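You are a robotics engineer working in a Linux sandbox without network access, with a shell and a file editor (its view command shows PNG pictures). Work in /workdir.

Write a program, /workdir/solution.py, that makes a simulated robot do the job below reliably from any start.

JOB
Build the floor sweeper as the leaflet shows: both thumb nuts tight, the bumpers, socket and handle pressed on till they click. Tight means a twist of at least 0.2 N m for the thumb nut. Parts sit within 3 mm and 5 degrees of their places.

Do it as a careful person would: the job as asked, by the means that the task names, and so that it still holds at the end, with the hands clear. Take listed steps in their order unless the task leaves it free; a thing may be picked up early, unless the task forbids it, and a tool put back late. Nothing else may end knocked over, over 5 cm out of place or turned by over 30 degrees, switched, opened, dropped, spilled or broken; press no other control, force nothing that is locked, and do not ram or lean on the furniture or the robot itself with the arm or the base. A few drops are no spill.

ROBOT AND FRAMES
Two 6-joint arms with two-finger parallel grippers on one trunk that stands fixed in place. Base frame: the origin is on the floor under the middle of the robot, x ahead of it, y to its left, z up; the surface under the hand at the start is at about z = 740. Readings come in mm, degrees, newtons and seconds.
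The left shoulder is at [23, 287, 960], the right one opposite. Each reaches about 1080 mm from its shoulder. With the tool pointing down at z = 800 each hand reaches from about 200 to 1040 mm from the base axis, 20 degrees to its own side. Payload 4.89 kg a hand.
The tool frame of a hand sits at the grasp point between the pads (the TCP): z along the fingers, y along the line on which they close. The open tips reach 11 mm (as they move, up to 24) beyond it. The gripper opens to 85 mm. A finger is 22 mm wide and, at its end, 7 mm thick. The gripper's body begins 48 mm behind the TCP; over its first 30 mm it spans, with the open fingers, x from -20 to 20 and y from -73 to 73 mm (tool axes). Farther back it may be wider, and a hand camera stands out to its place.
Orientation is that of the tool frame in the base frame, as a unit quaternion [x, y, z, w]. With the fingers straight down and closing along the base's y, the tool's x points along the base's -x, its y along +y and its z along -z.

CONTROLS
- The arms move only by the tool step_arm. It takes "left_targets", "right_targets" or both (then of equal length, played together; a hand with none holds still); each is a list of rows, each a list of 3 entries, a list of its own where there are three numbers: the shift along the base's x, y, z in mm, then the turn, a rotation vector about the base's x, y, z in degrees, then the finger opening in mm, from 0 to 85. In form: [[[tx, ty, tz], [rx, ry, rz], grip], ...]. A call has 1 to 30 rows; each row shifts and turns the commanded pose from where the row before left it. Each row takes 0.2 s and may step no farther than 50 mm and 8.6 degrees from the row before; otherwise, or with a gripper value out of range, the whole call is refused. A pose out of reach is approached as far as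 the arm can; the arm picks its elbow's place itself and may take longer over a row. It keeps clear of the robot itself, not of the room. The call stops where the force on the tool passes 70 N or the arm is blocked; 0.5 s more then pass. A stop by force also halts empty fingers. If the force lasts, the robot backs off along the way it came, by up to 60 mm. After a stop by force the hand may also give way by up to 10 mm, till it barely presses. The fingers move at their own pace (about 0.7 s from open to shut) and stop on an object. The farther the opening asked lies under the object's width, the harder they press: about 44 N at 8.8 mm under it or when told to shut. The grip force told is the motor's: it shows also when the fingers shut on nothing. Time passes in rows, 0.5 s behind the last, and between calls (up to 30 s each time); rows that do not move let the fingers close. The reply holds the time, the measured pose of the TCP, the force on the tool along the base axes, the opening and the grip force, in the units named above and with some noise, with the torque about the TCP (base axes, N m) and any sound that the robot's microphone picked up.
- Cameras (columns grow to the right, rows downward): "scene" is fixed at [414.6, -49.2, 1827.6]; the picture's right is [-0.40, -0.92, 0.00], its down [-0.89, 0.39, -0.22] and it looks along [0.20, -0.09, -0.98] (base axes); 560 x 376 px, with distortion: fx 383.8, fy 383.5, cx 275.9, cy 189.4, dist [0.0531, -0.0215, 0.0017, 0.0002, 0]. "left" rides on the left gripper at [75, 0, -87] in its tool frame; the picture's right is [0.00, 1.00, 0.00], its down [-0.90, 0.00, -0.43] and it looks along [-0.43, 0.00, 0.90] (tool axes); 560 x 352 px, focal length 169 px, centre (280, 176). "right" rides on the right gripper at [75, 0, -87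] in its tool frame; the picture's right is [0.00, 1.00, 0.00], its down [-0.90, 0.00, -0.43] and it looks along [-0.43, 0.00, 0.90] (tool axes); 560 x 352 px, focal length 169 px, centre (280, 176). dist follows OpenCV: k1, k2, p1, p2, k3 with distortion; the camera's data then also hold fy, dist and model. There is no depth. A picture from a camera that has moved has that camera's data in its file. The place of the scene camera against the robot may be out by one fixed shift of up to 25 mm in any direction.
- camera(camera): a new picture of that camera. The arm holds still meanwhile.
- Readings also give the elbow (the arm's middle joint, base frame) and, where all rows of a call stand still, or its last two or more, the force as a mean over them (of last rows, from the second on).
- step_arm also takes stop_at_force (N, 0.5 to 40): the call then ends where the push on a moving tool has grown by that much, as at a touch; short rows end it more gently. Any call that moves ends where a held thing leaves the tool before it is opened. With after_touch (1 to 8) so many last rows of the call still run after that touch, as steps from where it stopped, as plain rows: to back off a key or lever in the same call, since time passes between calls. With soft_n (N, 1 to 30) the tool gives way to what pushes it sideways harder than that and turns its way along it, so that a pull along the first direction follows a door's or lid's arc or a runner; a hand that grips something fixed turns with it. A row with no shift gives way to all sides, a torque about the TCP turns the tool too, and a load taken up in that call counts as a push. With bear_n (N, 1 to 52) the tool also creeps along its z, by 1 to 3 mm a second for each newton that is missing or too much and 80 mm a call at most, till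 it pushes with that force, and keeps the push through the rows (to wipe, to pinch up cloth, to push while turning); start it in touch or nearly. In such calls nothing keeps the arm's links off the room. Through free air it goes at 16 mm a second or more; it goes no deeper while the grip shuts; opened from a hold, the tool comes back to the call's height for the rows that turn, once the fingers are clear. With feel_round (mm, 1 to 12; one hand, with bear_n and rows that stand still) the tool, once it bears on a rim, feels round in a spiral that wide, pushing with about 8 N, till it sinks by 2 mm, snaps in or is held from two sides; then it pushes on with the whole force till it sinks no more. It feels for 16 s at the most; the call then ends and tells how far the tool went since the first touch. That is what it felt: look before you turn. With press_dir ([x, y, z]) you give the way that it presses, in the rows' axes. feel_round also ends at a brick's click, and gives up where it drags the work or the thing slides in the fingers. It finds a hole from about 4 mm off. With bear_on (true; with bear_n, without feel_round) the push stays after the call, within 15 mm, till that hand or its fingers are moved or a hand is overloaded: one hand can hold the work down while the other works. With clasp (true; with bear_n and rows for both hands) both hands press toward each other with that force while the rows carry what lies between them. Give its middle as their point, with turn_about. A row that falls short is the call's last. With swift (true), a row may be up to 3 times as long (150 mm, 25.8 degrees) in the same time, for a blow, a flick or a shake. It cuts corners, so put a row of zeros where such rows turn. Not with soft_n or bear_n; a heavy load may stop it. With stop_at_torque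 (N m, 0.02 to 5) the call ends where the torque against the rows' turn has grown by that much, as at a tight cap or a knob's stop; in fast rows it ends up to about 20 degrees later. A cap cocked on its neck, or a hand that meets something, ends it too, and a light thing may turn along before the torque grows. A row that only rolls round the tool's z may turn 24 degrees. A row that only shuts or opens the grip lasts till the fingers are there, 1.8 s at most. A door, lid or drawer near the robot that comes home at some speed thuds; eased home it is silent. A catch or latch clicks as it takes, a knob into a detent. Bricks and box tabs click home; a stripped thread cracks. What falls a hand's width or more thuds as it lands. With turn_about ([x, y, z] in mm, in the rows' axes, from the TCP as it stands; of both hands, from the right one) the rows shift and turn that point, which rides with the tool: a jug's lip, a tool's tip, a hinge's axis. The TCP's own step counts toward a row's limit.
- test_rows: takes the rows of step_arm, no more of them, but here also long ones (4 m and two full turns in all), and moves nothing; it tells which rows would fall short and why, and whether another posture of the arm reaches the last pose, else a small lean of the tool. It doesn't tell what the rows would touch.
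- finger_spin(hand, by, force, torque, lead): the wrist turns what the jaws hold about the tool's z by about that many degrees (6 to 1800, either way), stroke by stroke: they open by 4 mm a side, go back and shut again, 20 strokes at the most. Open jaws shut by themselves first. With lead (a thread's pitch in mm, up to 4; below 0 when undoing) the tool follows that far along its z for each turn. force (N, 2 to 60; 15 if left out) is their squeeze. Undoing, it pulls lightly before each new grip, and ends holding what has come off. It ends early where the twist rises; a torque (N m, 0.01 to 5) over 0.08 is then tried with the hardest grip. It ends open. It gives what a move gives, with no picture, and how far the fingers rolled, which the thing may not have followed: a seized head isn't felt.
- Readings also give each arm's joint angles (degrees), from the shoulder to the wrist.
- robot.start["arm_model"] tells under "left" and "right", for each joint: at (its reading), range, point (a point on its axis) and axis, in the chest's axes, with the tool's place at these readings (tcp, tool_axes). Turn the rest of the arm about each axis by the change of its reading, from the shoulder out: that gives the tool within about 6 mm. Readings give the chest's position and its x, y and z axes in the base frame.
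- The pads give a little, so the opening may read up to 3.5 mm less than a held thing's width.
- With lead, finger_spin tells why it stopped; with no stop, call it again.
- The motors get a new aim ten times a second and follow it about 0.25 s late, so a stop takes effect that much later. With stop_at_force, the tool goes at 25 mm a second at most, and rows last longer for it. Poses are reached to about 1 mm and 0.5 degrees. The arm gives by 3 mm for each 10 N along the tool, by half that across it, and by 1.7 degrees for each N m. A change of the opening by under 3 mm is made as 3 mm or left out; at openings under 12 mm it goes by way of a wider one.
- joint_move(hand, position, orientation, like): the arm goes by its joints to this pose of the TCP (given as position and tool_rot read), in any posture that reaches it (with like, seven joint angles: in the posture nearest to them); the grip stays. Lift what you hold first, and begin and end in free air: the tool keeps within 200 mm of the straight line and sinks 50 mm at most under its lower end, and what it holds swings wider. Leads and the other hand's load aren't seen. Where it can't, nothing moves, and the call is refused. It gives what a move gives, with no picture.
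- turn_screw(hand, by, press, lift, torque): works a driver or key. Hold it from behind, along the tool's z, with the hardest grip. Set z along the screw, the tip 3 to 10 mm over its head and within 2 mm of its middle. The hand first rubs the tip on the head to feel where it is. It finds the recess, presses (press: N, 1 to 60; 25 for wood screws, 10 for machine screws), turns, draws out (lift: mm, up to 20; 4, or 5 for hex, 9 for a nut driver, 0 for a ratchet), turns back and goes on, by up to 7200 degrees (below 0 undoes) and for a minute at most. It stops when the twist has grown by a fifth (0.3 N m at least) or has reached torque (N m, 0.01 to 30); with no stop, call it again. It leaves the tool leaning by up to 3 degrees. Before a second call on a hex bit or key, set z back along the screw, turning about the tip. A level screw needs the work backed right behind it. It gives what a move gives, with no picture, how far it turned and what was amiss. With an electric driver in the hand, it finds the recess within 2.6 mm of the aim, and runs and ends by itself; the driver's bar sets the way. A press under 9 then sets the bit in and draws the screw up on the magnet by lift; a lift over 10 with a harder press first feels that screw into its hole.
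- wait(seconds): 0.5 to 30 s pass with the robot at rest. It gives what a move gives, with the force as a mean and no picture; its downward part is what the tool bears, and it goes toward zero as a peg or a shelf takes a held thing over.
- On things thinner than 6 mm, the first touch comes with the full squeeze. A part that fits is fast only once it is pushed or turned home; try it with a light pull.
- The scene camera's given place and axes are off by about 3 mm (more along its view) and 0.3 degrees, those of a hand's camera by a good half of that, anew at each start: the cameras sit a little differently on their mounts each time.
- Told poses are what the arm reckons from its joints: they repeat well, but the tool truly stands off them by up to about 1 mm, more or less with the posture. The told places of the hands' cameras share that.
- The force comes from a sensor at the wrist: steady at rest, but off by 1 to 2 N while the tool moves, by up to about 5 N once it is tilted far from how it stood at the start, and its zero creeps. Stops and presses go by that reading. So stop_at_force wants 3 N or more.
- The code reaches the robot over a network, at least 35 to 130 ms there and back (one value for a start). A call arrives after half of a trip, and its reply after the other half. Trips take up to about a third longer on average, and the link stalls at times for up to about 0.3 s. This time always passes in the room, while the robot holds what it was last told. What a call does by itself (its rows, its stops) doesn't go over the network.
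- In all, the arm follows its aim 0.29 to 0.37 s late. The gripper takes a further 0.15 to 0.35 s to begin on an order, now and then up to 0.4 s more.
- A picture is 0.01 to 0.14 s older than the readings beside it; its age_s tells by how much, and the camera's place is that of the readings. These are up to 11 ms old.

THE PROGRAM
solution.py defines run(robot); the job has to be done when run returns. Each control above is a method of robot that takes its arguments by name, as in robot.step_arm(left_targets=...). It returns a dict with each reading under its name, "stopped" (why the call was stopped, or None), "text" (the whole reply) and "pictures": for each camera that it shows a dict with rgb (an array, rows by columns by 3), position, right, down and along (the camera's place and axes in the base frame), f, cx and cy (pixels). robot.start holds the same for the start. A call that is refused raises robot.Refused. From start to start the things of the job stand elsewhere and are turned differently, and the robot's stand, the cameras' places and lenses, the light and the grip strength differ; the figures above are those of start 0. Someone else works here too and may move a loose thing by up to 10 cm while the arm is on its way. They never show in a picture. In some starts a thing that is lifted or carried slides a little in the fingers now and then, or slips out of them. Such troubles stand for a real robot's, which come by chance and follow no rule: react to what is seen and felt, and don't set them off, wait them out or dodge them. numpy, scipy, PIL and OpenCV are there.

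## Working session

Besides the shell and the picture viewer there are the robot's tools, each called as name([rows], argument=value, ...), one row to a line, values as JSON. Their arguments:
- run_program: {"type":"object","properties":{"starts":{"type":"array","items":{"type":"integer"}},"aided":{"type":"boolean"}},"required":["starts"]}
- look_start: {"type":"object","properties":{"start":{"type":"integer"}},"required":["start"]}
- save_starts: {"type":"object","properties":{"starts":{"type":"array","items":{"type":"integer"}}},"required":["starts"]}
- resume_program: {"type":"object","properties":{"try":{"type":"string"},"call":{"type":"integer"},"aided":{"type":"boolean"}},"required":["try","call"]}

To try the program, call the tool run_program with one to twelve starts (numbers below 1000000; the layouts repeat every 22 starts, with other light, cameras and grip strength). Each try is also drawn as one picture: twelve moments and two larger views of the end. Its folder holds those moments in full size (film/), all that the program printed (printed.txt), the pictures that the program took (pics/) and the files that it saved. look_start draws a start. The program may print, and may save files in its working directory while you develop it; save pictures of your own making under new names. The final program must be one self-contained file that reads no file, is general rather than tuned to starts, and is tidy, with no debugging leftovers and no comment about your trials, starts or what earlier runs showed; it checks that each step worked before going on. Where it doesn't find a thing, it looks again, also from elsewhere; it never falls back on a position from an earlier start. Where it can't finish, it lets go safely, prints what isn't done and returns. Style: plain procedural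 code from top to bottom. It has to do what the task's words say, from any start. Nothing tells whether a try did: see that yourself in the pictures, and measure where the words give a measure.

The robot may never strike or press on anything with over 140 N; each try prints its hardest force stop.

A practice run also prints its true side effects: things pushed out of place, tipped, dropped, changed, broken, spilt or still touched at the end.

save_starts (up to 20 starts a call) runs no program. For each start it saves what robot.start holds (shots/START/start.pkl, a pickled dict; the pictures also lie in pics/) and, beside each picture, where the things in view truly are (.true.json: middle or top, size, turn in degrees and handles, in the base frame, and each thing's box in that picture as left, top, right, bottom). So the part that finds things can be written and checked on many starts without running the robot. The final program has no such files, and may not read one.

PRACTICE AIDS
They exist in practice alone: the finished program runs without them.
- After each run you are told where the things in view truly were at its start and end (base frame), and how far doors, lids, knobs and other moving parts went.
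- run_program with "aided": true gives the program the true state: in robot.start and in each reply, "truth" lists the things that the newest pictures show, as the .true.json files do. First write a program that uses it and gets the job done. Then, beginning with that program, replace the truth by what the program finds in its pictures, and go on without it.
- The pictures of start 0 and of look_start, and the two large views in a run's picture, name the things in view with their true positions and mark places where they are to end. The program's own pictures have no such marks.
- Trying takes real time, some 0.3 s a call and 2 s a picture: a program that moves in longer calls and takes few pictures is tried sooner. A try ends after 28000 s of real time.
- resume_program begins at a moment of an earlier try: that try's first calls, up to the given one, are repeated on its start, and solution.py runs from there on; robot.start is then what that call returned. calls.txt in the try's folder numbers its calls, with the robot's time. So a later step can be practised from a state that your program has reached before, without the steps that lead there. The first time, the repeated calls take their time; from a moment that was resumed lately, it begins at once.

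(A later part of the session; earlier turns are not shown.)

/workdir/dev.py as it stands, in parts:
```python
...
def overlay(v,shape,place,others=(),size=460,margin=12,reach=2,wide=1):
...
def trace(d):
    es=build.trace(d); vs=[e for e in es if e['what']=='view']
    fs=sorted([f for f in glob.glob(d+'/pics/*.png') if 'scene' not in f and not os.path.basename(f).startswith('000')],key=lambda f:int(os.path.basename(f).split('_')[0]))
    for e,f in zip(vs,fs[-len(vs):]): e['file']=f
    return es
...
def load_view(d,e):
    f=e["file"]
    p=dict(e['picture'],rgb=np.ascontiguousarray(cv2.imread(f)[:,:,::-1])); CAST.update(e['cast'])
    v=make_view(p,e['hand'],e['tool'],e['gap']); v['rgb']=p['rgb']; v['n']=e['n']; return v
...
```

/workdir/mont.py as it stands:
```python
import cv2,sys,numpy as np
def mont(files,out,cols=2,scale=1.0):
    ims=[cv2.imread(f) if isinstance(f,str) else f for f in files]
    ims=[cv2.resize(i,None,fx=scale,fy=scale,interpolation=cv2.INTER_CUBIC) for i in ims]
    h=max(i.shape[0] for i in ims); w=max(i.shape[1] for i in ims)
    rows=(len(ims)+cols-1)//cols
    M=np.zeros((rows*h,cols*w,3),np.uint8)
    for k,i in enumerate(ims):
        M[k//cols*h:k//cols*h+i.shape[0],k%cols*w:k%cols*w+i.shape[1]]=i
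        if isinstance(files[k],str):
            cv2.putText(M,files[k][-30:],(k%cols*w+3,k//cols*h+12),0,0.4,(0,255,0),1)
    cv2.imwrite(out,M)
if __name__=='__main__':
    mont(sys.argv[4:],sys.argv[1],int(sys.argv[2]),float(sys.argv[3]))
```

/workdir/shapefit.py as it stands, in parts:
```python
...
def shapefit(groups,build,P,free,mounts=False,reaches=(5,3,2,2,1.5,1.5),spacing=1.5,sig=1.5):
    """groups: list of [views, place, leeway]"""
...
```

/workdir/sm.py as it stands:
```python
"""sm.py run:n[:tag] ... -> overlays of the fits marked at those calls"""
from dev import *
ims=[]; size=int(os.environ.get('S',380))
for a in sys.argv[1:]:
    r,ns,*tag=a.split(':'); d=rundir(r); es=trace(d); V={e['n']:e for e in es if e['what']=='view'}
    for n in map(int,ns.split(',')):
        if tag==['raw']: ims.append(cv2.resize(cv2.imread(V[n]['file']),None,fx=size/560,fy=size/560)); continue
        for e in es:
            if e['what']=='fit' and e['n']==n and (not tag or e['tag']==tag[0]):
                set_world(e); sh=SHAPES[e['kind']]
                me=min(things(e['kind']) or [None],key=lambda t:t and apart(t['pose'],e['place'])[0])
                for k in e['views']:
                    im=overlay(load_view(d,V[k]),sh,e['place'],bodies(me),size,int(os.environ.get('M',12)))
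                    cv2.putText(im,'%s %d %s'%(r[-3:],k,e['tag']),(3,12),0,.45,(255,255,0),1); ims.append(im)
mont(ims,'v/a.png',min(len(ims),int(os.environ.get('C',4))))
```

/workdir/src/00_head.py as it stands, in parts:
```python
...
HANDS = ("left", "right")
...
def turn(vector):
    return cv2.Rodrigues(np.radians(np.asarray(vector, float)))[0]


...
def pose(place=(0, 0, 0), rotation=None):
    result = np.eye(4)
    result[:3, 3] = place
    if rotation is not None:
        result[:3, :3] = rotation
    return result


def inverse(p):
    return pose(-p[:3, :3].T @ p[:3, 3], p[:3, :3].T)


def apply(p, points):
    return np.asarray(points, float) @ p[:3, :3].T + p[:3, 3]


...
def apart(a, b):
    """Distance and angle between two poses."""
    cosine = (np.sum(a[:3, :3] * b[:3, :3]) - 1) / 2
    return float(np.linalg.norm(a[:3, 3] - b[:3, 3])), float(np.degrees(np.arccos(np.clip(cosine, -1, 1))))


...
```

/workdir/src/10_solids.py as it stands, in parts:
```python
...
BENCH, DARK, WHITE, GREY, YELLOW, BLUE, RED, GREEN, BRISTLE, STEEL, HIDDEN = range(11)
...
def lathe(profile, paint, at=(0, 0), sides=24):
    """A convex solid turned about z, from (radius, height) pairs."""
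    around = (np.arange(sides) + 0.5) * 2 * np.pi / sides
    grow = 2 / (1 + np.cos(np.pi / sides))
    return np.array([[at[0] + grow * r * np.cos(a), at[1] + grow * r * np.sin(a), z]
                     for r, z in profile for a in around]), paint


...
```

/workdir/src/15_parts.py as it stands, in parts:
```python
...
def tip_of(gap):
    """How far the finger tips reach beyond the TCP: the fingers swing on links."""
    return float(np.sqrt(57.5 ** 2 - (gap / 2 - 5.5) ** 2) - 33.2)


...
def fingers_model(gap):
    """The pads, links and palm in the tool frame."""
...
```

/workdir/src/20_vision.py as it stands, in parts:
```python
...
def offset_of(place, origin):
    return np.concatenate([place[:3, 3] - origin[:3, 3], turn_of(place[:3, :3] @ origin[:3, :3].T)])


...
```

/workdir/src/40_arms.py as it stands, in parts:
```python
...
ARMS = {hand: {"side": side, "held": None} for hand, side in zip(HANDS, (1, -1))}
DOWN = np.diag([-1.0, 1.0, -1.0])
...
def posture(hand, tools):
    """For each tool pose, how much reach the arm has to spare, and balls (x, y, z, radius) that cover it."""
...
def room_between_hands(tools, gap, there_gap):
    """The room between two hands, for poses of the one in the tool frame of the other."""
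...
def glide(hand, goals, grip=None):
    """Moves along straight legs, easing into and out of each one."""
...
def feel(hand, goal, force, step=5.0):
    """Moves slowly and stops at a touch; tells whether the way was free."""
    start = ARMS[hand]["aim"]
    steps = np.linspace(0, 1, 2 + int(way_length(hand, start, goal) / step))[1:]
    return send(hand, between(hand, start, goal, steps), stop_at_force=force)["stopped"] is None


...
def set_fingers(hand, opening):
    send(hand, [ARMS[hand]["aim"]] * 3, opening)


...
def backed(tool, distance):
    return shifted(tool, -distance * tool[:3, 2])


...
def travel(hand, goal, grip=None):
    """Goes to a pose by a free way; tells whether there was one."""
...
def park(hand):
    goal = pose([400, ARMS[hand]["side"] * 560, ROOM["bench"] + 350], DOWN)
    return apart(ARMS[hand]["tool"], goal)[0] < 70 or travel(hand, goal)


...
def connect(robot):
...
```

View /workdir/v/a.png

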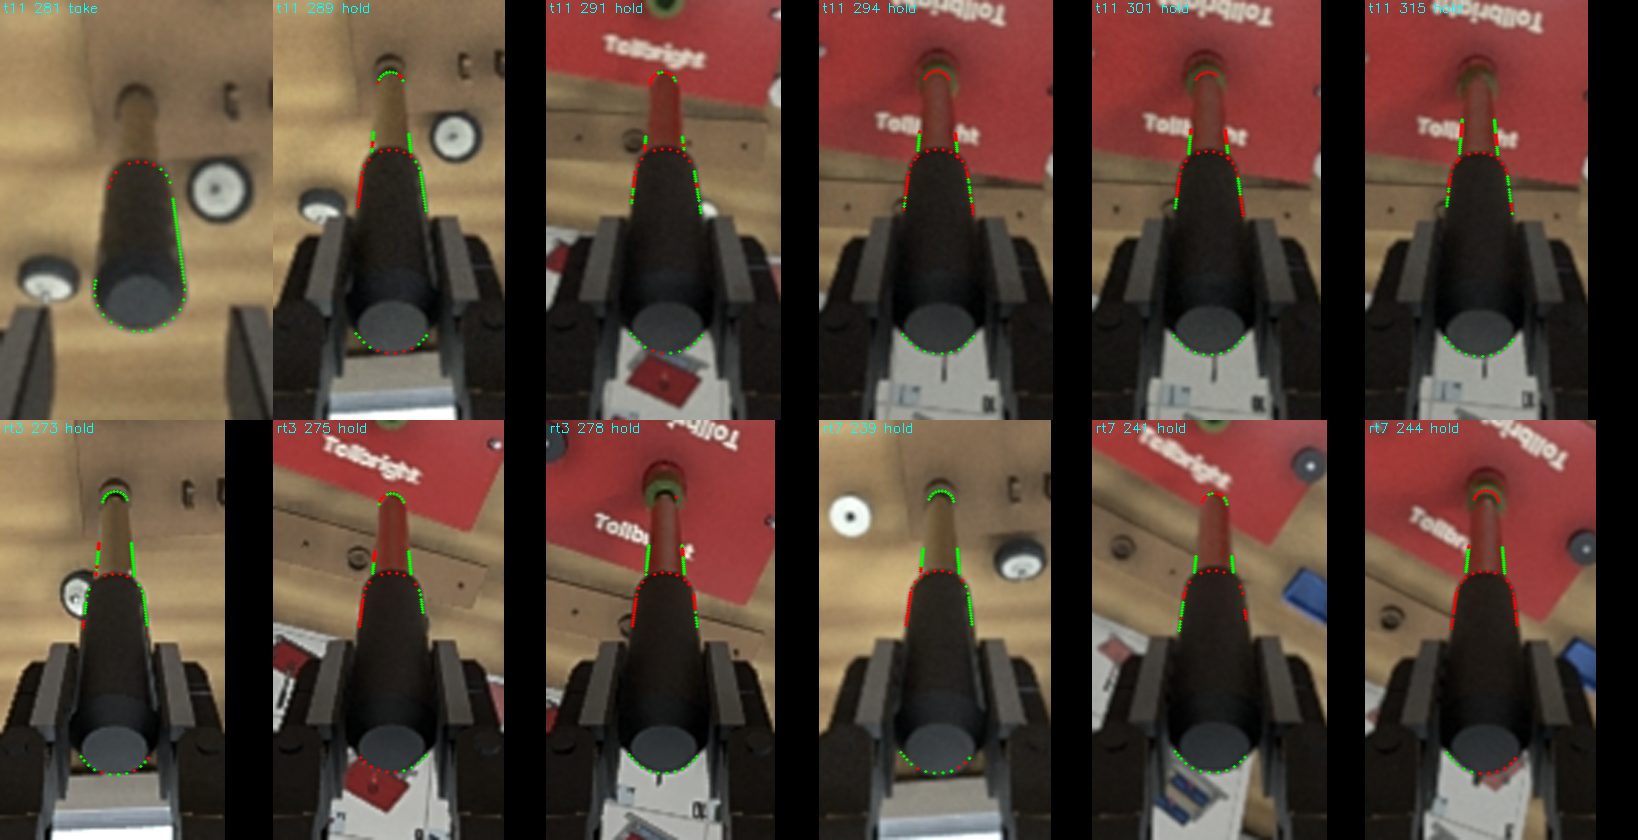

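```bash
cd /workdir && W=330 ./lg 013_start11 97 127 all | grep -v -e under -e view; S=500 C=3 python3 sm.py 013_start11:100,104,113:raw; sed -n 1,60p shapefit.py; cat dev.py
```

```text
[97 258s] hold nut [-0.15 0.08 -0.07 -0.03 -0.41 0. ] 0.36 0.38 0 True
[97 258s] placing right inf None
[97 258s] handover 85 [ 452.13 -86.72 1022.41] [-0.14 0.92 -0.36] [ 0.13 -0.92 0.37]
[98 266s] . step right 30 0.00 p (451.70 -86.10 1023.00) F (1.40 -0.30 -1.50) T (0.20 0.14 0.12) gap 26.90 45.00 
[99 267s] . step right 2 0.00 p (451.60 -86.10 1023.00) F (1.20 0.00 -1.20) T (0.15 0.13 0.11) gap 26.90 44.60 
[100 267s] hold nut [-0.6 0.02 0.14 -0.02 0.39 -0. ] 0.48 0.57 0 True
[101 278s] . step left 30 38.80 p (321.30 300.40 1046.20) F (1.50 2.70 1.00) T (-0.16 0.15 -0.03) gap 38.80 0.00 
[102 285s] . step left 30 38.80 p (452.60 215.00 959.20) F (0.20 1.60 -0.90) T (-0.25 -0.06 0.20) gap 38.80 0.00 
[103 288s] . step left 12 38.80 p (441.30 -10.40 992.60) F (0.50 1.00 -1.30) T (-0.33 -0.08 0.16) gap 38.80 0.20 
[104 288s] take nut [-0.22 -0.02 0.01 -0.02 0.02 0.04] 0.36
[105 289s] . step left 2 38.80 p (443.10 -21.80 997.40) F (-0.30 1.30 -1.50) T (-0.33 -0.05 0.25) gap 38.80 0.20 
[106 291s] . step left 7 38.80 {'stop_at_force': 6} p (445.40 -45.40 1006.30) F (0.40 0.70 -0.80) T (-0.28 -0.06 0.19) gap 38.80 0.00 
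[107 292s] . step left 2 38.80 p (445.80 -47.30 1007.40) F (-0.10 1.40 -0.90) T (-0.25 -0.04 0.23) gap 38.80 0.10 
[108 293s] . step left 2 38.80 p (445.70 -47.30 1007.30) F (0.00 0.90 -0.90) T (-0.26 -0.04 0.24) gap 38.80 0.10 
[109 294s] . step left 2 38.80 p (445.80 -47.30 1007.30) F (0.20 1.00 -1.20) T (-0.30 -0.06 0.20) gap 38.80 0.10 
[109 294s] TROUBLE nut the fingers met something on the way to the nut
[109 294s] NO ROUTE left [ 445.8 -47.3 1007.3] [ 400. 560. 1090.] (8.26 30.00)
[110 303s] . step right 30 0.00 p (419.20 -166.70 850.60) F (1.40 -0.40 -1.10) T (0.17 0.10 0.13) gap 26.90 44.80 
[111 304s] . step right 4 0.00 p (421.00 -75.40 798.10) F (0.80 -0.20 -1.00) T (0.13 0.09 0.07) gap 26.90 44.60 
[112 305s] . step right 2 0.00 p (422.10 -74.50 797.10) F (0.70 -0.10 -1.50) T (0.17 0.09 0.07) gap 26.90 44.90 
[113 305s] hold nut [-0.32 0.08 0.08 -0.04 -0.49 0. ] 0.57 0.60 0 True
[113 305s] placing right inf None
[113 305s] handover 74 [525.67 147.47 986.81] [-0.3 0.87 -0.39] [ 0.29 -0.87 0.39]
[113 305s] NO ROUTE right [421.84 -75.38 796.89] [525.67 147.47 986.81] (28.66 -28.32)
[113 305s] TROUBLE nut no way leads to where the hands meet
[114 314s] . step left 30 38.80 p (505.30 -1.70 1037.80) F (0.70 1.30 -1.10) T (-0.28 -0.08 0.13) gap 38.80 0.10 
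[115 315s] . step left 30 38.80 p (502.80 -2.30 1036.90) F (0.60 1.00 -1.50) T (-0.33 -0.09 0.15) gap 38.80 0.00 
[116 316s] . step left 27 38.80 p (504.60 7.80 1037.80) F (0.30 0.60 -1.60) T (-0.39 -0.08 0.19) gap 38.80 0.00 
[117 323s] . step left 30 38.80 p (502.90 16.00 1037.90) F (0.60 0.80 -1.30) T (-0.33 -0.09 0.15) gap 38.80 0.10 
[118 330s] . step left 30 38.80 p (498.70 38.30 1039.80) F (1.20 1.30 -0.90) T (-0.27 -0.09 0.06) gap 38.80 0.00 
[119 337s] . step left 30 38.80 p (493.20 72.40 1043.10) F (0.80 2.00 -1.00) T (-0.28 -0.05 0.10) gap 38.80 0.00 
[120 337s] TROUBLE nut Traceback (most recent call last):
[121 340s] . step left 9 38.80 {'stop_at_force': 15} p (486.80 111.20 1044.70) F (1.00 1.60 -0.70) T (-0.23 -0.05 0.07) gap 38.80 0.00 
[122 343s] . step left 9 38.80 {'stop_at_force': 15} p (479.70 150.50 1040.30) F (1.00 1.70 -0.50) T (-0.21 -0.05 0.08) gap 38.80 0.10 
[122 343s] NO ROUTE left [ 480.72 150.43 1039.8 ] [ 400. 560. 1090.] (-150.00 30.00)
[123 345s] . step right 2 0.00 p (422.20 -74.70 797.10) F (0.90 -0.30 -1.70) T (0.22 0.10 0.08) gap 26.90 44.90 
[124 347s] . step right 10 0.00 {'stop_at_force': 4} p (422.00 -74.60 766.10) F (2.00 -0.20 2.40) T (0.06 0.15 0.14) gap 26.90 44.80 stopped in row 9 (right hand): TOUCH the tool got
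[125 349s] . step right 3 40.80 p (421.90 -74.90 766.70) F (0.30 -0.40 3.80) T (0.15 0.17 0.07) gap 40.80 0.10 
[126 350s] . step right 3 40.80 p (428.20 -116.40 782.50) F (0.40 -0.30 -0.90) T (0.13 0.10 0.00) gap 40.50 0.10 
[127 355s] . step right 24 40.80 p (400.50 -560.60 1090.00) F (-0.90 -0.20 -0.80) T (0.04 -0.11 -0.03) gap 40.50 0.20 
[127 355s] STATE nut
[127 355s] NO ROUTE left [ 480.72 150.43 1039.8 ] [484.52 38.43 821.99] (-150.00 13.33)
from dev import *
def sample_index(shape):
    C=shape['corners']; out=[]
    for p,t in zip(shape['point'],shape['tangent']):
        off=0;best=None
        for c,_ in shape['solids']:
            d=c-p; s=d@t; perp=np.linalg.norm(d-s[:,None]*t,axis=1); on=np.flatnonzero(perp<1e-6)
            a=[i for i in on if s[i]<0]; b=[i for i in on if s[i]>0]
            if a and b: best=(off+a[0],off+b[0],-s[a[0]]/(s[b[0]]-s[a[0]])); break
            off+=len(c)
        out.append(best)
    o=np.array(out); return o[:,0].astype(int),o[:,1].astype(int),o[:,2:]
def shapefit(groups,build,P,free,mounts=False,reaches=(5,3,2,2,1.5,1.5),spacing=1.5,sig=1.5):
    """groups: list of [views, place, leeway]"""
    P0=dict(P); G0=[g[1].copy() for g in groups]; ng=len(groups); n=6*ng+12+len(free)
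    prior=1/np.concatenate([g[2] for g in groups]+[[3,3,3,.3,.3,.3]*2 if mounts else [1e-4]*12,[sig]*len(free)])**2
    for reach in reaches:
        shape=model(build(P),spacing); I,J,T=sample_index(shape)
        dP=[]
        for k in free:
            Q=dict(P);Q[k]+=1e-3; dC=(np.vstack([c for c,_ in build(Q)])-shape['corners'])/1e-3; dP.append(dC[I]*(1-T)+dC[J]*T)
        dP=np.array(dP).reshape(len(free),len(I),3)
        E=[[(visible_edges(v,shape,g[1],())[0],find_edges(v,shape,g[1],(),reach)) for v in g[0]] for g in groups]
        acc=np.zeros(len(free))
        for it in range(4):
            st=np.concatenate([offset_of(g[1],g0) for g,g0 in zip(groups,G0)]+[offset_of(MOUNT[h],np.eye(4))*mounts for h in HANDS]+[[P[k]-P0[k] for k in free]])
            M=np.diag(prior);b=-prior*st; es=[];ws=[]
            for gi,g in enumerate(groups):
                for v,(idx,e) in zip(g[0],E[gi]):
                    if not len(idx): continue
                    e=(e[0]+np.einsum('k,knj->nj',acc,dP[:,idx]),)+e[1:]
                    err,bb,bm=edge_rows(v,g[1],e,g[1]); A=np.zeros((len(err),n)); A[:,6*gi:6*gi+6]=bb; hi=HANDS.index(v['hand']); A[:,6*ng+6*hi:6*ng+6*hi+6]=bm
                    A[:,6*ng+12:]=np.einsum('nj,knj->nk',bb[:,:3]@g[1][:3,:3],dP[:,idx])
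                    w=e[3]/(1+(err/(.4*reach))**2)**1.5; M+=A.T@(A*w[:,None]); b+=A.T@(w*err); es.append(err);ws.append(w)
            s=np.linalg.solve(M,b)
            for gi,g in enumerate(groups): g[1]=nudged(g[1],s[6*gi:6*gi+6])
            if mounts:
                for hi,h in enumerate(HANDS): c=s[6*ng+6*hi:][:6]; MOUNT[h]=MOUNT[h]@pose(c[:3],turn(c[3:]))
            for k,d in zip(free,s[6*ng+12:]): P[k]+=d
            acc+=s[6*ng+12:]
    es=np.concatenate(es);ws=np.concatenate(ws); sd=np.sqrt(np.diag(np.linalg.inv(M)))[6*ng+12:]
    print('n',len(es),'med err',np.median(abs(es[ws>.05])).round(3),' '.join('%s=%.2f(%.2f)'%(k,P[k],d) for k,d in zip(free,sd)))
    for g in groups: print('  pose',g[1][:3,3],turn_of(g[1][:3,:3]))
    if mounts: print('  mounts',[offset_of(MOUNT[h],np.eye(4)) for h in HANDS])
    return model(build(P),spacing)
def chassis_b(P):
    g=P; top=g['top']; lo=g['lo']; S=[]
    for s in(-1,1):
        S+=[box((-g['xo'],g['xo']),(s*g['yi'],s*g['yo']),(lo,top),GREY),box((-g['x1'],g['x1']),(s*g['lip'],s*g['yi']),(lo,g['floor']),GREY),
            box((-g['x1'],g['x1']),(s*g['lip'],s*g['lip2']),(lo,g['liph']),GREY),
            box((s*g['x2'],s*g['x3']),(-g['blk'],g['blk']),(lo,top),GREY),box((s*g['xo'],s*124),(g['e0'],g['e1']),(lo,g['eh']),GREY),
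            lathe([(g['sr'],top),(g['sr'],56),(g['sr']-.8,57)],STEEL,(s*g['sx'],0),10),lathe([(g['pr'],g['eh']),(g['pr'],g['ph']-.7),(g['pr']-.6,g['ph'])],STEEL,(s*g['px'],g['py']),10),
            box((s*g['x3'],s*g['xo']),(-g['yi'],g['yi']),(lo,g['wz']),GREY),box((s*g['x3'],s*g['xo']),(-g['wy']+g['ww'],g['wy']-g['ww']),(lo,top),GREY),
            box((s*g['x1'],s*g['x2']),(-g['cy']+g['cw'],g['cy']-g['cw']),(lo,g['rz']),GREY)]
        for t in(-1,1):
            xi=(s*g['x1'],s*g['x2'])
            S+=[box((s*g['x3'],s*g['xo']),(t*(g['wy']+g['ww']),t*g['yi']),(lo,top),GREY),box(xi,(t*(g['wy']+g['ww']),t*g['yi']),(lo,top),GREY),
                box(xi,(t*(g['cy']+g['cw']),t*(g['wy']-g['ww'])),(lo,top),GREY),box(xi,(t*(g['cy']+g['cw']),t*g['yi']),(lo,g['wz']),GREY),
                box(xi,(t*g['rw'],t*(g['cy']-g['cw'])),(lo,top),GREY),box((s*g['cx'],s*g['x2']),(t*20,t*30),(lo,top),GREY)]
    return S
import os
os.environ["OPENBLAS_NUM_THREADS"]="1"
import glob,pickle,cv2,numpy as np,sys,time,json
from mont import mont
np.set_printoptions(precision=2,suppress=True,linewidth=200)
for f in sorted(glob.glob('/workdir/src/*.py')): exec(compile(open(f).read(),f,'exec'))
for h in HANDS: MOUNT[h]=np.eye(4)
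def L(f): return pickle.load(open(f,'rb'))
def V0(f,hand):
    d=L(f); v=make_view(d,hand,pose(*d['tool']),d['gap']); v['rgb']=d['rgb']; return v
PAL=np.array([[60,110,160],[0,0,0],[255,255,255],[0,0,0],[0,255,255],[255,0,0],[0,0,255],[0,200,0],[0,0,0]],'f')
def classimg(v): return np.clip(v['paint']@PAL,0,255).astype('u1')
def bgrof(v): return np.ascontiguousarray(np.clip(v['image'][:,:,::-1]*125,0,255).astype('u1'))
def overlay(v,shape,place,others=(),size=460,margin=12,reach=2,wide=1):
    px=project(v,apply(place,shape['corners']))
    lo=np.clip(px.min(0)-margin,0,[540,330]);hi=np.clip(px.max(0)+margin,lo+10,[560,352]); lo=lo.astype(int);hi=hi.astype(int)
    s=min(size*wide/(hi-lo)[0],size/(hi-lo)[1])
    im=cv2.resize(bgrof(v)[lo[1]:hi[1],lo[0]:hi[0]],None,fx=s,fy=s,interpolation=cv2.INTER_CUBIC)
    pts,n,found,w=find_edges(v,shape,place,others,reach)
    p=project(v,apply(place,pts))
    for a,b,t in zip(p,found,w):
        ok=t>.25 and np.linalg.norm(a-b)<.8
        cv2.circle(im,tuple((((a-lo+.5)*s-.5)*8).astype(int)),8,(0,255,0) if ok else (0,0,255),-1,cv2.LINE_AA,3)
    return im
def log(*a): print(*a)
def planimg(views,h=10):
    im=np.dstack([mosaic(views,[v['image'][...,k] for v in views],h) for k in(2,1,0)]); im=np.clip(im*125,0,255).astype('u1')
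    if 'height' in ROOM:
        H=ROOM['height']
        im[...,2]=np.where(H>0,np.clip(110+H/2.3,0,255),im[...,2]); im[...,1]=np.where(H>0,im[...,1]//2,im[...,1])
    if 'station' in ROOM: im[...,0]=np.where(~ROOM['station'],220,im[...,0])
    S=1.3; im=cv2.resize(im,None,fx=S,fy=S)
    for t in THINGS:
        for c,_ in t['shape']['solids']:
            p=((apply(t['pose'],c)[:,:2]-MAP_CORNER)/CELL+.5)*S-.5
            cv2.polylines(im,[cv2.convexHull((p[:,::-1]*8).astype(np.int32))],True,{'nut':(255,0,255),'bumper':(255,255,0)}.get(t['kind'],(0,255,0)),1,cv2.LINE_8,3)
    return np.ascontiguousarray(im[::-1,::-1][20:-50,130:-100])
def mark(*a): pass
def _state(*a): pass
import build
def trace(d):
    es=build.trace(d); vs=[e for e in es if e['what']=='view']
    fs=sorted([f for f in glob.glob(d+'/pics/*.png') if 'scene' not in f and not os.path.basename(f).startswith('000')],key=lambda f:int(os.path.basename(f).split('_')[0]))
    for e,f in zip(vs,fs[-len(vs):]): e['file']=f
    return es
def rundir(r): return glob.glob('/workdir/runs/'+r+'*')[0] if not os.path.isdir('/workdir/runs/'+r) else '/workdir/runs/'+r
def load_view(d,e):
    f=e["file"]
    p=dict(e['picture'],rgb=np.ascontiguousarray(cv2.imread(f)[:,:,::-1])); CAST.update(e['cast'])
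    v=make_view(p,e['hand'],e['tool'],e['gap']); v['rgb']=p['rgb']; v['n']=e['n']; return v
def set_world(e):
    THINGS[:]=[dict(t,shape=SHAPES[t['kind']]) for t in e['things']]; MOUNT.update(e['mount'])
NAMES={'sweeper chassis':'chassis','brush roller':'roller','drive wheel':'wheel','brush comb':'comb','dust pan':'pan','sweeper cover':'cover','thumb nut':'nut','corner bumper':'bumper','handle socket':'socket','telescopic handle':'handle'}
def truth_of(es):
    out=[]
    for e in es:
        for t in e.get('truth') or []:
            if not any(t['name']==u['name'] and np.linalg.norm(np.subtract(t['centre'],u['centre']))<8 for u in out): out.append(t)
    return out
def restore(r,n=None):
    st=[e for e in build.trace(rundir(r)) if e['what']=='state' and n in (None,e['n'])][-1]
    THINGS[:]=[dict(t,shape=SHAPES[t['kind']]) for t in st['things']]; MOUNT.update(st['mount']); CAST.update(st['cast'])
    for k,v in st['room'].items(): ROOM[k]=np.unpackbits(v[0])[:v[1][0]*v[1][1]].reshape(v[1])>0 if isinstance(v,tuple) else v
    spread_clutter()
    for h in HANDS: ARMS[h].update(st['arms'][h])
```

View /workdir/runs/013_start11/film.png

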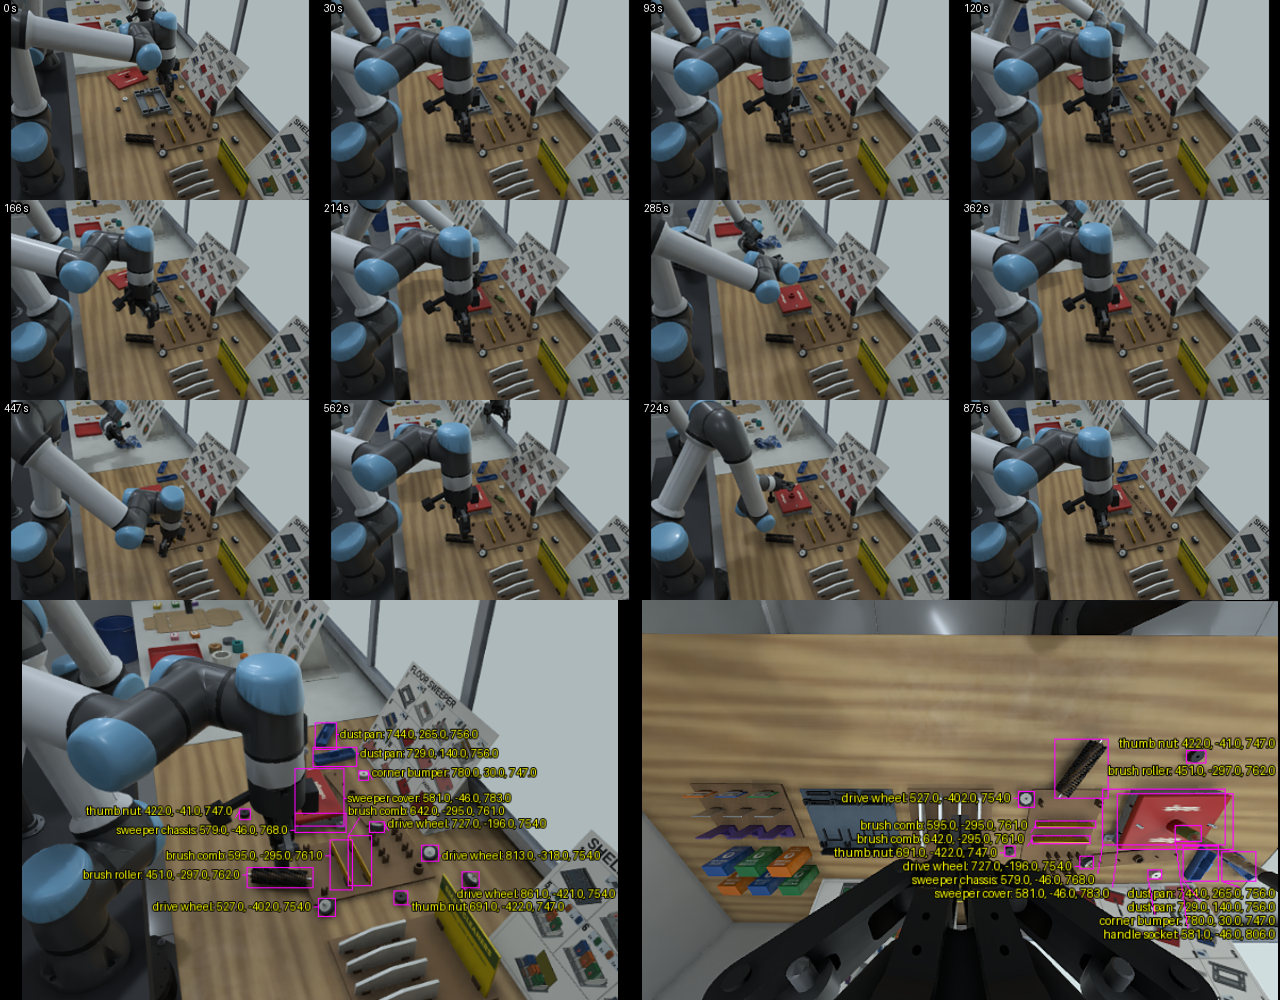

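```bash
cd /workdir && cat > e6.py <<'EOF'
def devrun(robot):
    connect(robot)
    print({h:robot.start["arm_model"][h]["range"] for h in HANDS})
    def rep(tag, goal):
        L,R=ARMS["left"],ARMS["right"]
        a=apply(L["tool"],fingers_model(round(L["gap"]))["hull"]); b=apply(R["tool"],fingers_model(round(R["gap"]))["hull"])
        d=np.linalg.norm(a[:,None]-b,axis=2).min()
        st=offset_of(goal,L["tool"])
        print(tag,"short",np.round(apart(L["tool"],goal),1),"room",room_between_hands((inverse(R["tool"])@L["tool"])[None],L["gap"],R["gap"]),round(d,1),L["force"], robot.test_rows(left_targets=[[st[:3].tolist(),st[3:].tolist(),L["gap"]]])["text"][:150] if apart(L["tool"],goal)[0]>2 else "")
    nut=pose([560,0,900],turn(X*-60))   # axis points to +y and up
    gR=pose((0,0,2),turn(X*120)@turn(Z*90)@DOWN)@pose(Z*(4-tip_of(27)))
    gL=pose((0,0,2),DOWN)@pose(Z*(4-tip_of(27)))
    tR,tL=nut@gR,nut@gL
    print(tR[:3,2],tL[:3,2],posture("right",tR[None])[0],posture("left",tL[None])[0])
    park("left"); print(travel("right",tR,27))
    for op in (60,50,44,39,33):
        print(travel("left",backed(tL,45),op),end=" ")
        feel("left",tL,6); rep(op,tL)
        glide("left",[backed(tL,45)])
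    set_fingers("left",55); feel("left",tL,6); set_fingers("left",27)
    for op in (33,39,50):
        set_fingers("right",op); feel("right",backed(tR,45),6); print("back",op,apart(ARMS["right"]["tool"],backed(tR,45)))
EOF
python3 build.py dev e6.py
```

```text
2069 lines
```

run_program(starts=[11], aided=true)

```text
start 11: the program ran to its end; ended at 61 s after 27 calls; force stops 0; side effects: none; picture: runs/014_start11/film.png
truly, at the start (base frame, mm): sweeper chassis middle [579.0, -46.0, 768.0], turned 91.0 degrees; brush roller middle [451.0, -297.0, 762.0], turned -26.0 degrees; drive wheel middle [861.0, -421.0, 754.0], turned 168.0 degrees; drive wheel middle [527.0, -402.0, 754.0], turned 23.0 degrees; drive wheel middle [727.0, -196.0, 754.0], turned -117.0 degrees; drive wheel middle [813.0, -318.0, 754.0], turned 37.0 degrees; brush comb middle [595.0, -295.0, 761.0], turned -90.0 degrees; dust pan middle [744.0, 265.0, 756.0], turned 56.0 degrees; brush comb middle [642.0, -295.0, 761.0], turned -90.0 degrees; dust pan middle [729.0, 140.0, 756.0], turned 3.0 degrees; sweeper cover middle [506.0, 215.0, 757.0], turned -163.0 degrees; thumb nut middle [398.0, -55.0, 747.0], turned 82.0 degrees; corner bumper middle [449.0, 17.0, 747.0], turned 78.0 degrees; thumb nut middle [691.0, -422.0, 747.0], turned 88.0 degrees; corner bumper middle [780.0, 30.0, 747.0], turned 93.0 degrees; handle socket middle [730.0, -88.0, 760.0], turned -168.0 degrees
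truly, at the end (base frame, mm): sweeper chassis middle [579.0, -46.0, 768.0], turned 91.0 degrees; brush roller middle [451.0, -297.0, 762.0], turned -26.0 degrees; drive wheel middle [861.0, -421.0, 754.0], turned 168.0 degrees; drive wheel middle [527.0, -402.0, 754.0], turned 23.0 degrees; drive wheel middle [727.0, -196.0, 754.0], turned -117.0 degrees; drive wheel middle [813.0, -318.0, 754.0], turned 37.0 degrees; brush comb middle [595.0, -295.0, 761.0], turned -90.0 degrees; dust pan middle [744.0, 265.0, 756.0], turned 56.0 degrees; brush comb middle [642.0, -295.0, 761.0], turned -90.0 degrees; dust pan middle [729.0, 140.0, 756.0], turned 3.0 degrees; sweeper cover middle [506.0, 215.0, 757.0], turned -163.0 degrees; thumb nut middle [398.0, -55.0, 747.0], turned 82.0 degrees; corner bumper middle [449.0, 17.0, 747.0], turned 78.0 degrees; thumb nut middle [691.0, -422.0, 747.0], turned 88.0 degrees; corner bumper middle [780.0, 30.0, 747.0], turned 93.0 degrees; handle socket middle [730.0, -88.0, 760.0], turned -168.0 degrees
{'left': [[-170.0, 170.0], [-95.0, 112.0], [0.0, 0.0], [2.0, 164.0], [-66.0, 273.0], [-170.0, 170.0], [-175.0, 175.0]], 'right': [[-170.0, 170.0], [-95.0, 112.0], [0.0, 0.0], [2.0, 164.0], [-66.0, 273.0], [-170.0, 170.0], [-175.0, 175.0]]}
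[ 0.    0.87 -0.5 ] [ 0.   -0.87 -0.5 ] [380.3] [381.58]
True
True 60 short [1.1 0.3] room [5.22] 5.9 [1.4 3.1 1. ] 
True 50 short [1.3 0.3] room [2.4] 2.9 [1.2 2.9 0.6] 
True 44 short [1.5 0.2] room [2.4] 2.4 [0.8 2.7 0.8] 
True 39 short [0.5 0.3] room [1.94] 2.0 [1.2 2.9 0.7] 
True 33 short [1.3 0.3] room [1.64] 1.8 [1.1 3.2 0.9] 
back 33 (0.969865884904193, 0.0841855556026021)
back 39 (0.969865884904193, 0.0841855556026021)
back 50 (0.969865884904193, 0.0841855556026021)
calls 27 clock 60.6 real 48 cpu 4
```

```bash
cd /workdir && cat > /tmp/h.py <<'EOF'
import sys; sys.path.insert(0,'/workdir')
from shapefit import *
import dev
groups=[]
for d in sorted(glob.glob('/workdir/runs/013*')):
    es=trace(d); V={e['n']:e for e in es if e['what']=='view'}
    fs=[e for e in es if e['what']=='fit' and e['kind']=='handle' and e['tag'] in('refind','take')]
    vs=[load_view(d,V[k]) for e in fs for k in e['views']]
    for v in vs: v['told']=v['told']@fs[0]['mount'][v['hand']]
    p=fs[-1]['place']; top=apply(p,(0,0,180))
    groups.append([vs,pose([*top[:2],748]),(3,3,.05,.01,.01,.01)])
def b(P): return [lathe([(P['r0'],P['z0']),(P['r'],P['z1']),(P['r'],P['z2']),(P['rt'],P['L'])],DARK),lathe([(7,0),(P['s'],1.5),(P['s'],140)],STEEL)]
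P=dict(r0=9.8,z0=131,r=10.8,z1=133,z2=204,rt=7.8,L=209,s=8)
sh=shapefit(groups,b,P,list(P),sig=3)
mont([overlay(v,sh,g[1],(),330,10) for g in groups for v in g[0]],'/workdir/v/a.png',6)
EOF
python3 /tmp/h.py
```

```text
n 2636 med err 0.124 r0=9.80(1.73) z0=131.03(2.54) r=11.26(0.04) z1=133.34(0.61) z2=204.27(0.17) rt=7.20(0.57) L=210.61(0.73) s=10.74(0.11)
  pose [ 810.49 -250.86  748.  ] [0. 0. 0.]
  pose [ 761.68 -360.71  748.  ] [-0.  0. -0.]
  pose [ 762.88 -261.17  748.  ] [0. 0. 0.]
  pose [ 811.78 -261.77  748.  ] [ 0.  0. -0.]
  pose [ 812.17 -410.36  748.  ] [ 0. -0.  0.]
  pose [ 761.17 -410.86  748.  ] [ 0. -0. -0.]
```

View /workdir/v/a.png

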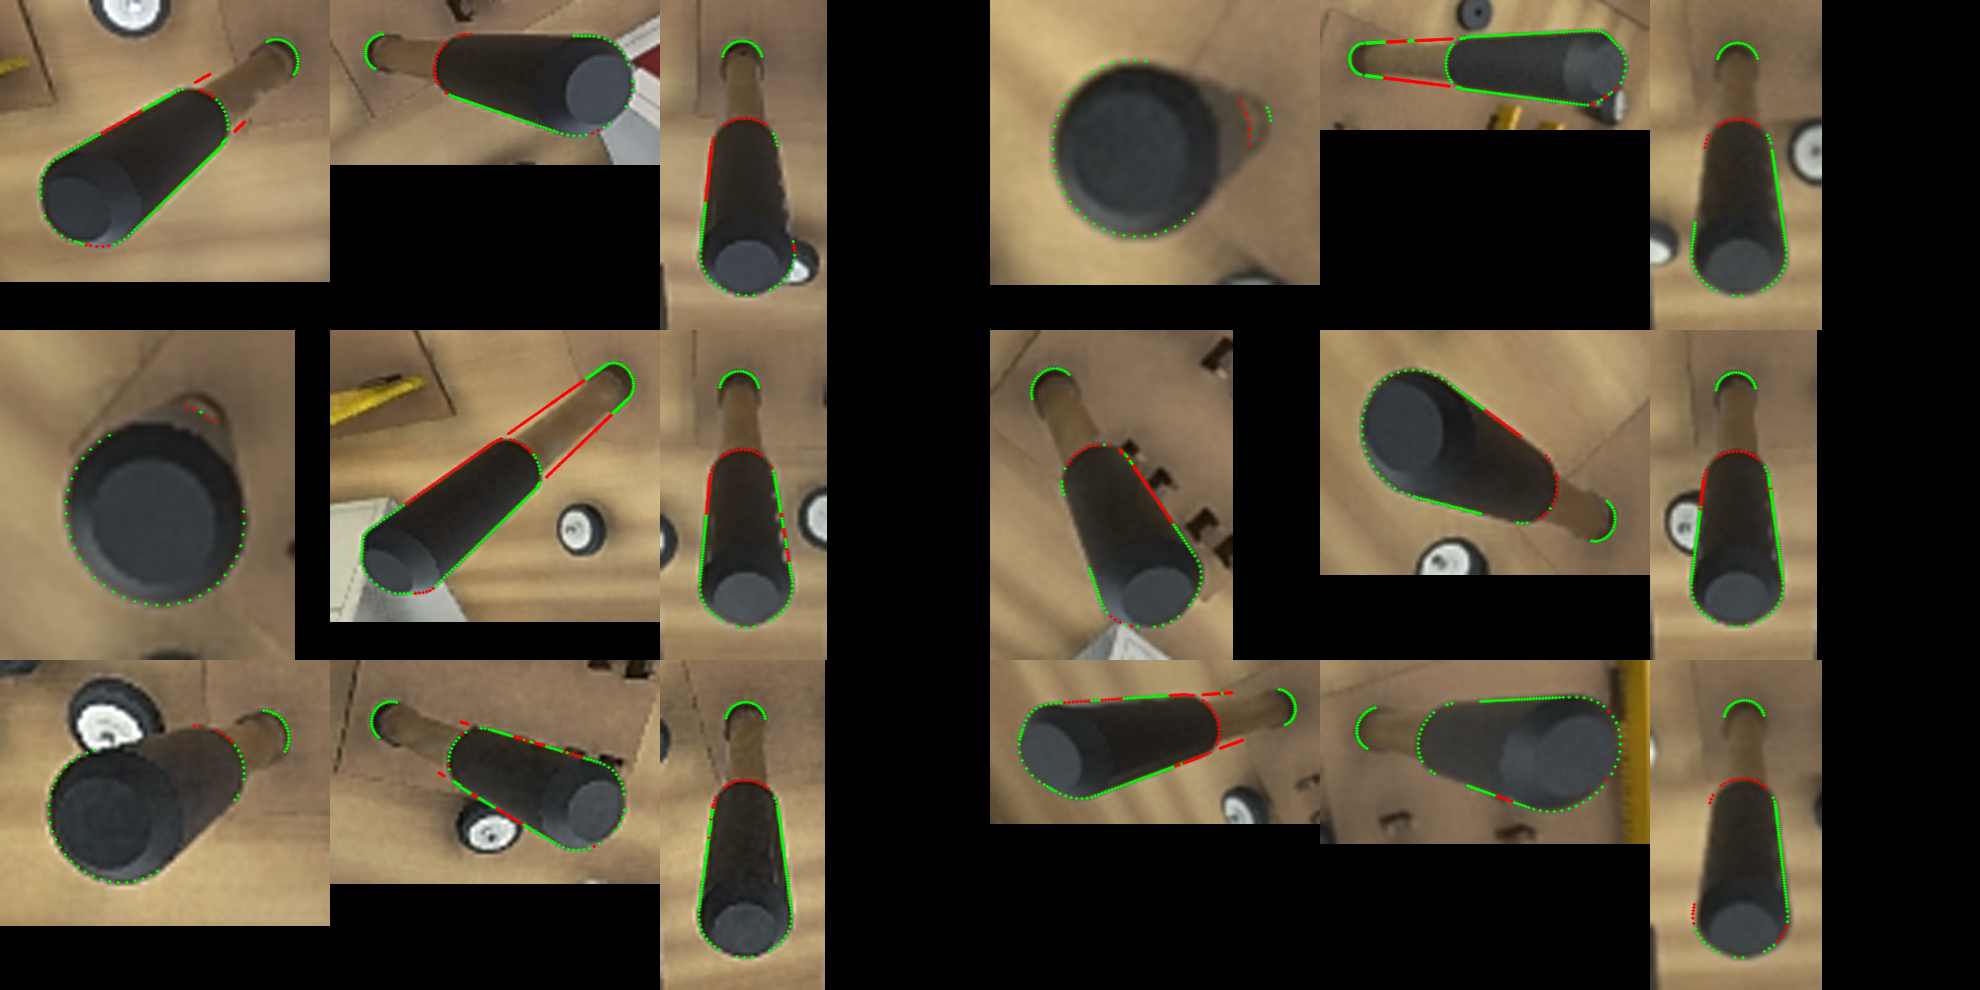

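```bash
cd /workdir && sed -i "s/^def b(P).*/def b(P): return [lathe([(P['r'],P['z1']),(P['r'],P['z2']),(P['rt'],P['L'])],DARK),lathe([(P['s'],30),(P['s'],140)],STEEL),lathe([(7,0),(8,1.5),(8,30)],HIDDEN)]/; s/^P=dict.*/P=dict(r=11.2,z1=130,z2=204,rt=7.5,L=210,s=8)/" /tmp/h.py && python3 /tmp/h.py | head -1; cat ed.py; cat t9.py t13.py; sed -n 285,307p src/30_world.py
```

```text
n 2305 med err 0.118 r=11.25(0.04) z1=133.25(0.53) z2=204.28(0.17) rt=7.16(0.57) L=210.69(0.74) s=8.20(0.11)
import glob
def sub(a,b,n=1):
    hits=[(p,open(p).read()) for p in sorted(glob.glob('/workdir/src/*.py'))]; hits=[(p,s) for p,s in hits if a in s]
    assert sum(s.count(a) for p,s in hits)==n or (n==0 and hits),(a,[(p,s.count(a)) for p,s in hits])
    for p,s in hits: open(p,'w').write(s.replace(a,b))
def fn(text,after=None):
    """replace (or insert after a named function) top-level functions"""
    import ast
    for node in ast.parse(text).body:
        lines=text.split('\n'); new=lines[min([node.lineno]+[d.lineno for d in node.decorator_list])-1:node.end_lineno]
        for name,replace in ((node.name,True),(after,False)):
            done=False
            for p in sorted(glob.glob('/workdir/src/*.py')):
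                s=open(p).read(); L=s.split('\n')
                for m in ast.parse(s).body:
                    if isinstance(m,ast.FunctionDef) and m.name==name:
                        a=min([m.lineno]+[d.lineno for d in m.decorator_list])-1
                        L[a:m.end_lineno]=new if replace else L[a:m.end_lineno]+['','']+new
                        open(p,'w').write('\n'.join(L)); done=True; break
                if done: break
            if done: break
        assert done,node.name
        after=node.name
def rm(*names):
    import ast
    for name in names:
        for p in sorted(glob.glob('/workdir/src/*.py')):
            s=open(p).read(); L=s.split('\n')
            for m in ast.parse(s).body:
                if isinstance(m,ast.FunctionDef) and m.name==name:
                    del L[min([m.lineno]+[d.lineno for d in m.decorator_list])-1:m.end_lineno+2]; open(p,'w').write('\n'.join(L))
"""t9.py kinds [runs-glob] : redo refind + take fits offline, compare with truth"""
from dev import *
import multiprocessing as mp
def log(*a): pass
import dev; dev.log=log
kinds=sys.argv[1].split(','); pat=sys.argv[2:] or ['009_*','010_*']
def err(kind,place,truth):
    sh=SHAPES[kind]; m=apply(place,sh['middle'])
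    ts=[t for t in truth or [] if NAMES.get(t['name'])==kind]
    if not ts: return 'no truth'
    t=min(ts,key=lambda t:np.linalg.norm(m-t['centre']))
    d=(m-t['centre']); ax=place[:3,2] if kind in ROUND else place[:3,0]
    u=unit(ax*[1,1,0]); tilt=np.degrees(np.arccos(abs(place[2,2])))
    return '%5.1f %5.1f %5.1f tilt %4.1f/%d'%(d@u,d@np.cross(Z,u),d[2],tilt,t['tilt'])
def one(d):
    out=[]; es=trace(d); V={e['n']:e for e in es if e['what']=='view'}; F=[e for e in es if e['what']=='fit']
    for i,e in enumerate(F):
        if e['tag']=='refind' and e['kind'] in kinds:
            set_world(e); kind=e['kind']; views=[load_view(d,V[k]) for k in e['views']]
            th=min(things(kind),key=lambda t:apart(t['pose'],e['place'])[0]); got=[]
            dev.log=lambda *a: got.append(a)
            t0=time.time(); ok=refind(th,views); t0=time.time()-t0
            truth=V[e['views'][-1]]['truth']
            s='%s %d %s %s | %s | %s %.1fs'%(os.path.basename(d),e['n'],kind,'ok' if ok else 'NO',err(kind,th['pose'],truth),np.round(got[-1][4],2),t0)
            if i+1<len(F) and F[i+1]['tag']=='take':
                v=load_view(d,V[F[i+1]['n']]); p,m=last_look(th,v,[]) if 'last_look' in globals() else fit_and_rate([v],[paint_table(v,[])],th['shape'],th['pose'],(.7,.7,.4,.6,.6,.6),bodies(th),(3,2,1.5))
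                s+=' | take %s m %.2f'%(err(kind,p,truth),m)
            out.append(s)
    return out
if __name__=='__main__':
    with mp.Pool(2) as P:
        for o in P.imap(one,[d for p in pat for d in sorted(glob.glob('runs/'+p))]):
            for s in o: print(s)
"""t13.py kinds runs: replay refind, take and hold fits"""
from t9 import *
def one(d):
    out=[]; es=trace(d); V={e['n']:e for e in es if e['what']=='view'}; F=[e for e in es if e['what']=='fit']; cur=None; got=[]
    dev.log=lambda *a: got.append(a)
    for h in HANDS: ARMS[h]['held']=None
    for i,e in enumerate(F):
        kind=e['kind']
        if kind not in kinds or e['tag']=='follow': continue
        set_world(e); views=[load_view(d,V[k]) for k in e['views']]; v=views[-1]; truth=V[e['views'][-1]]['truth']
        th=min(things(kind),key=lambda t:apart(t['pose'],e['place'])[0]); arm=ARMS[v['hand']]
        if e['tag']=='refind':
            ok=refind(th,views); cur=th['pose']; out.append('%s %d %s refind %s %s'%(d[5:],e['n'],kind,err(kind,cur,truth),np.round(got[-1][4],2))); fresh=None; lifted=True
        elif e['tag']=='take':
            th['pose']=cur; p,m=fit_and_rate([v],[paint_table(v,[])],th['shape'],cur,(.7,.7,.4,.6,.6,.6),bodies(th),(3,2,1.5))
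            if m>.2: cur=p
            out.append('     %d take %s m %.2f'%(e['n'],err(kind,cur,truth),m)); fresh=True; cnt=0
        elif e['tag']=='hold':
            cnt+=1
            if cnt>4: continue
            arm.update(tool=v['tool'],gap=v['gap'],held=th,width=v['gap']+.4)
            if fresh: arm.update(hold=inverse(v['tool'])@shifted(cur,Z*30*lifted),merit=0.); fresh=False; lifted=False
            th['pose']=v['tool']@arm['hold']; e0=err(kind,th['pose'],truth); t0=time.time()
            check_hold(v['hand'],v,cnt<3); cur=th['pose']; g=got[-1]
            out.append('     %d hold %s  %.2f %.2f %d %s'%(e['n'],e0,g[3],g[4],g[5],'-> '+err(kind,cur,truth)+' %s'%g[2].round(1) if g[6] else ''))
    return out
if __name__=='__main__':
    with mp.Pool(2) as P:
        for o in P.imap(one,[d for p in pat for d in sorted(glob.glob('runs/'+p))]):
            for s in o: print(' '.join(s.split()))
    """Maps what has no model, on the bench and beyond it, and takes the tall things out of the work place."""
    top, height = ROOM["top"], heights_seen(views)
    height[footprints(bodies(), 25)] = 0
    _, labels, stats, _ = cv2.connectedComponentsWithStats((height > 70).astype(np.uint8))
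    foreign = (labels > 0) & (stats[labels, cv2.CC_STAT_WIDTH:cv2.CC_STAT_AREA].max(axis=2) * CELL > 60)
    ROOM["station"] &= cv2.dilate(foreign.astype(np.uint8), disc(10)) == 0
    rows = np.flatnonzero(top.any(axis=1))
    beside = np.clip((ndimage.distance_transform_edt(~top) * CELL - 170) * 2.5, 0, TALLEST)
    beside[:(rows[0] + rows[-1]) // 2] = np.minimum(beside[:(rows[0] + rows[-1]) // 2], 40)
    ROOM["height"] = np.maximum(height, beside)
    ROOM["height"][:round((NEAREST + 60 - MAP_CORNER[0]) / CELL)] = 0
    ROOM["height"][rows[-1] + 1:] = 3 * TALLEST


def spread_clutter():
    """Turns the heights of all that has no model into a distance field."""
    step = round(VOXEL / CELL)
    parts = [(thing["shape"], thing["pose"]) for thing in THINGS if thing["state"] != "fixed"]
    ROOM["height"][footprints(parts, 18) & ROOM["station"]] = 0
    free = np.arange(0, 2 * TALLEST, VOXEL) >= ndimage.maximum_filter(ROOM["height"], step)[::step, ::step, None]
    ROOM["clutter"] = ndimage.distance_transform_edt(free).astype(np.float32) * VOXEL - VOXEL / 2
```

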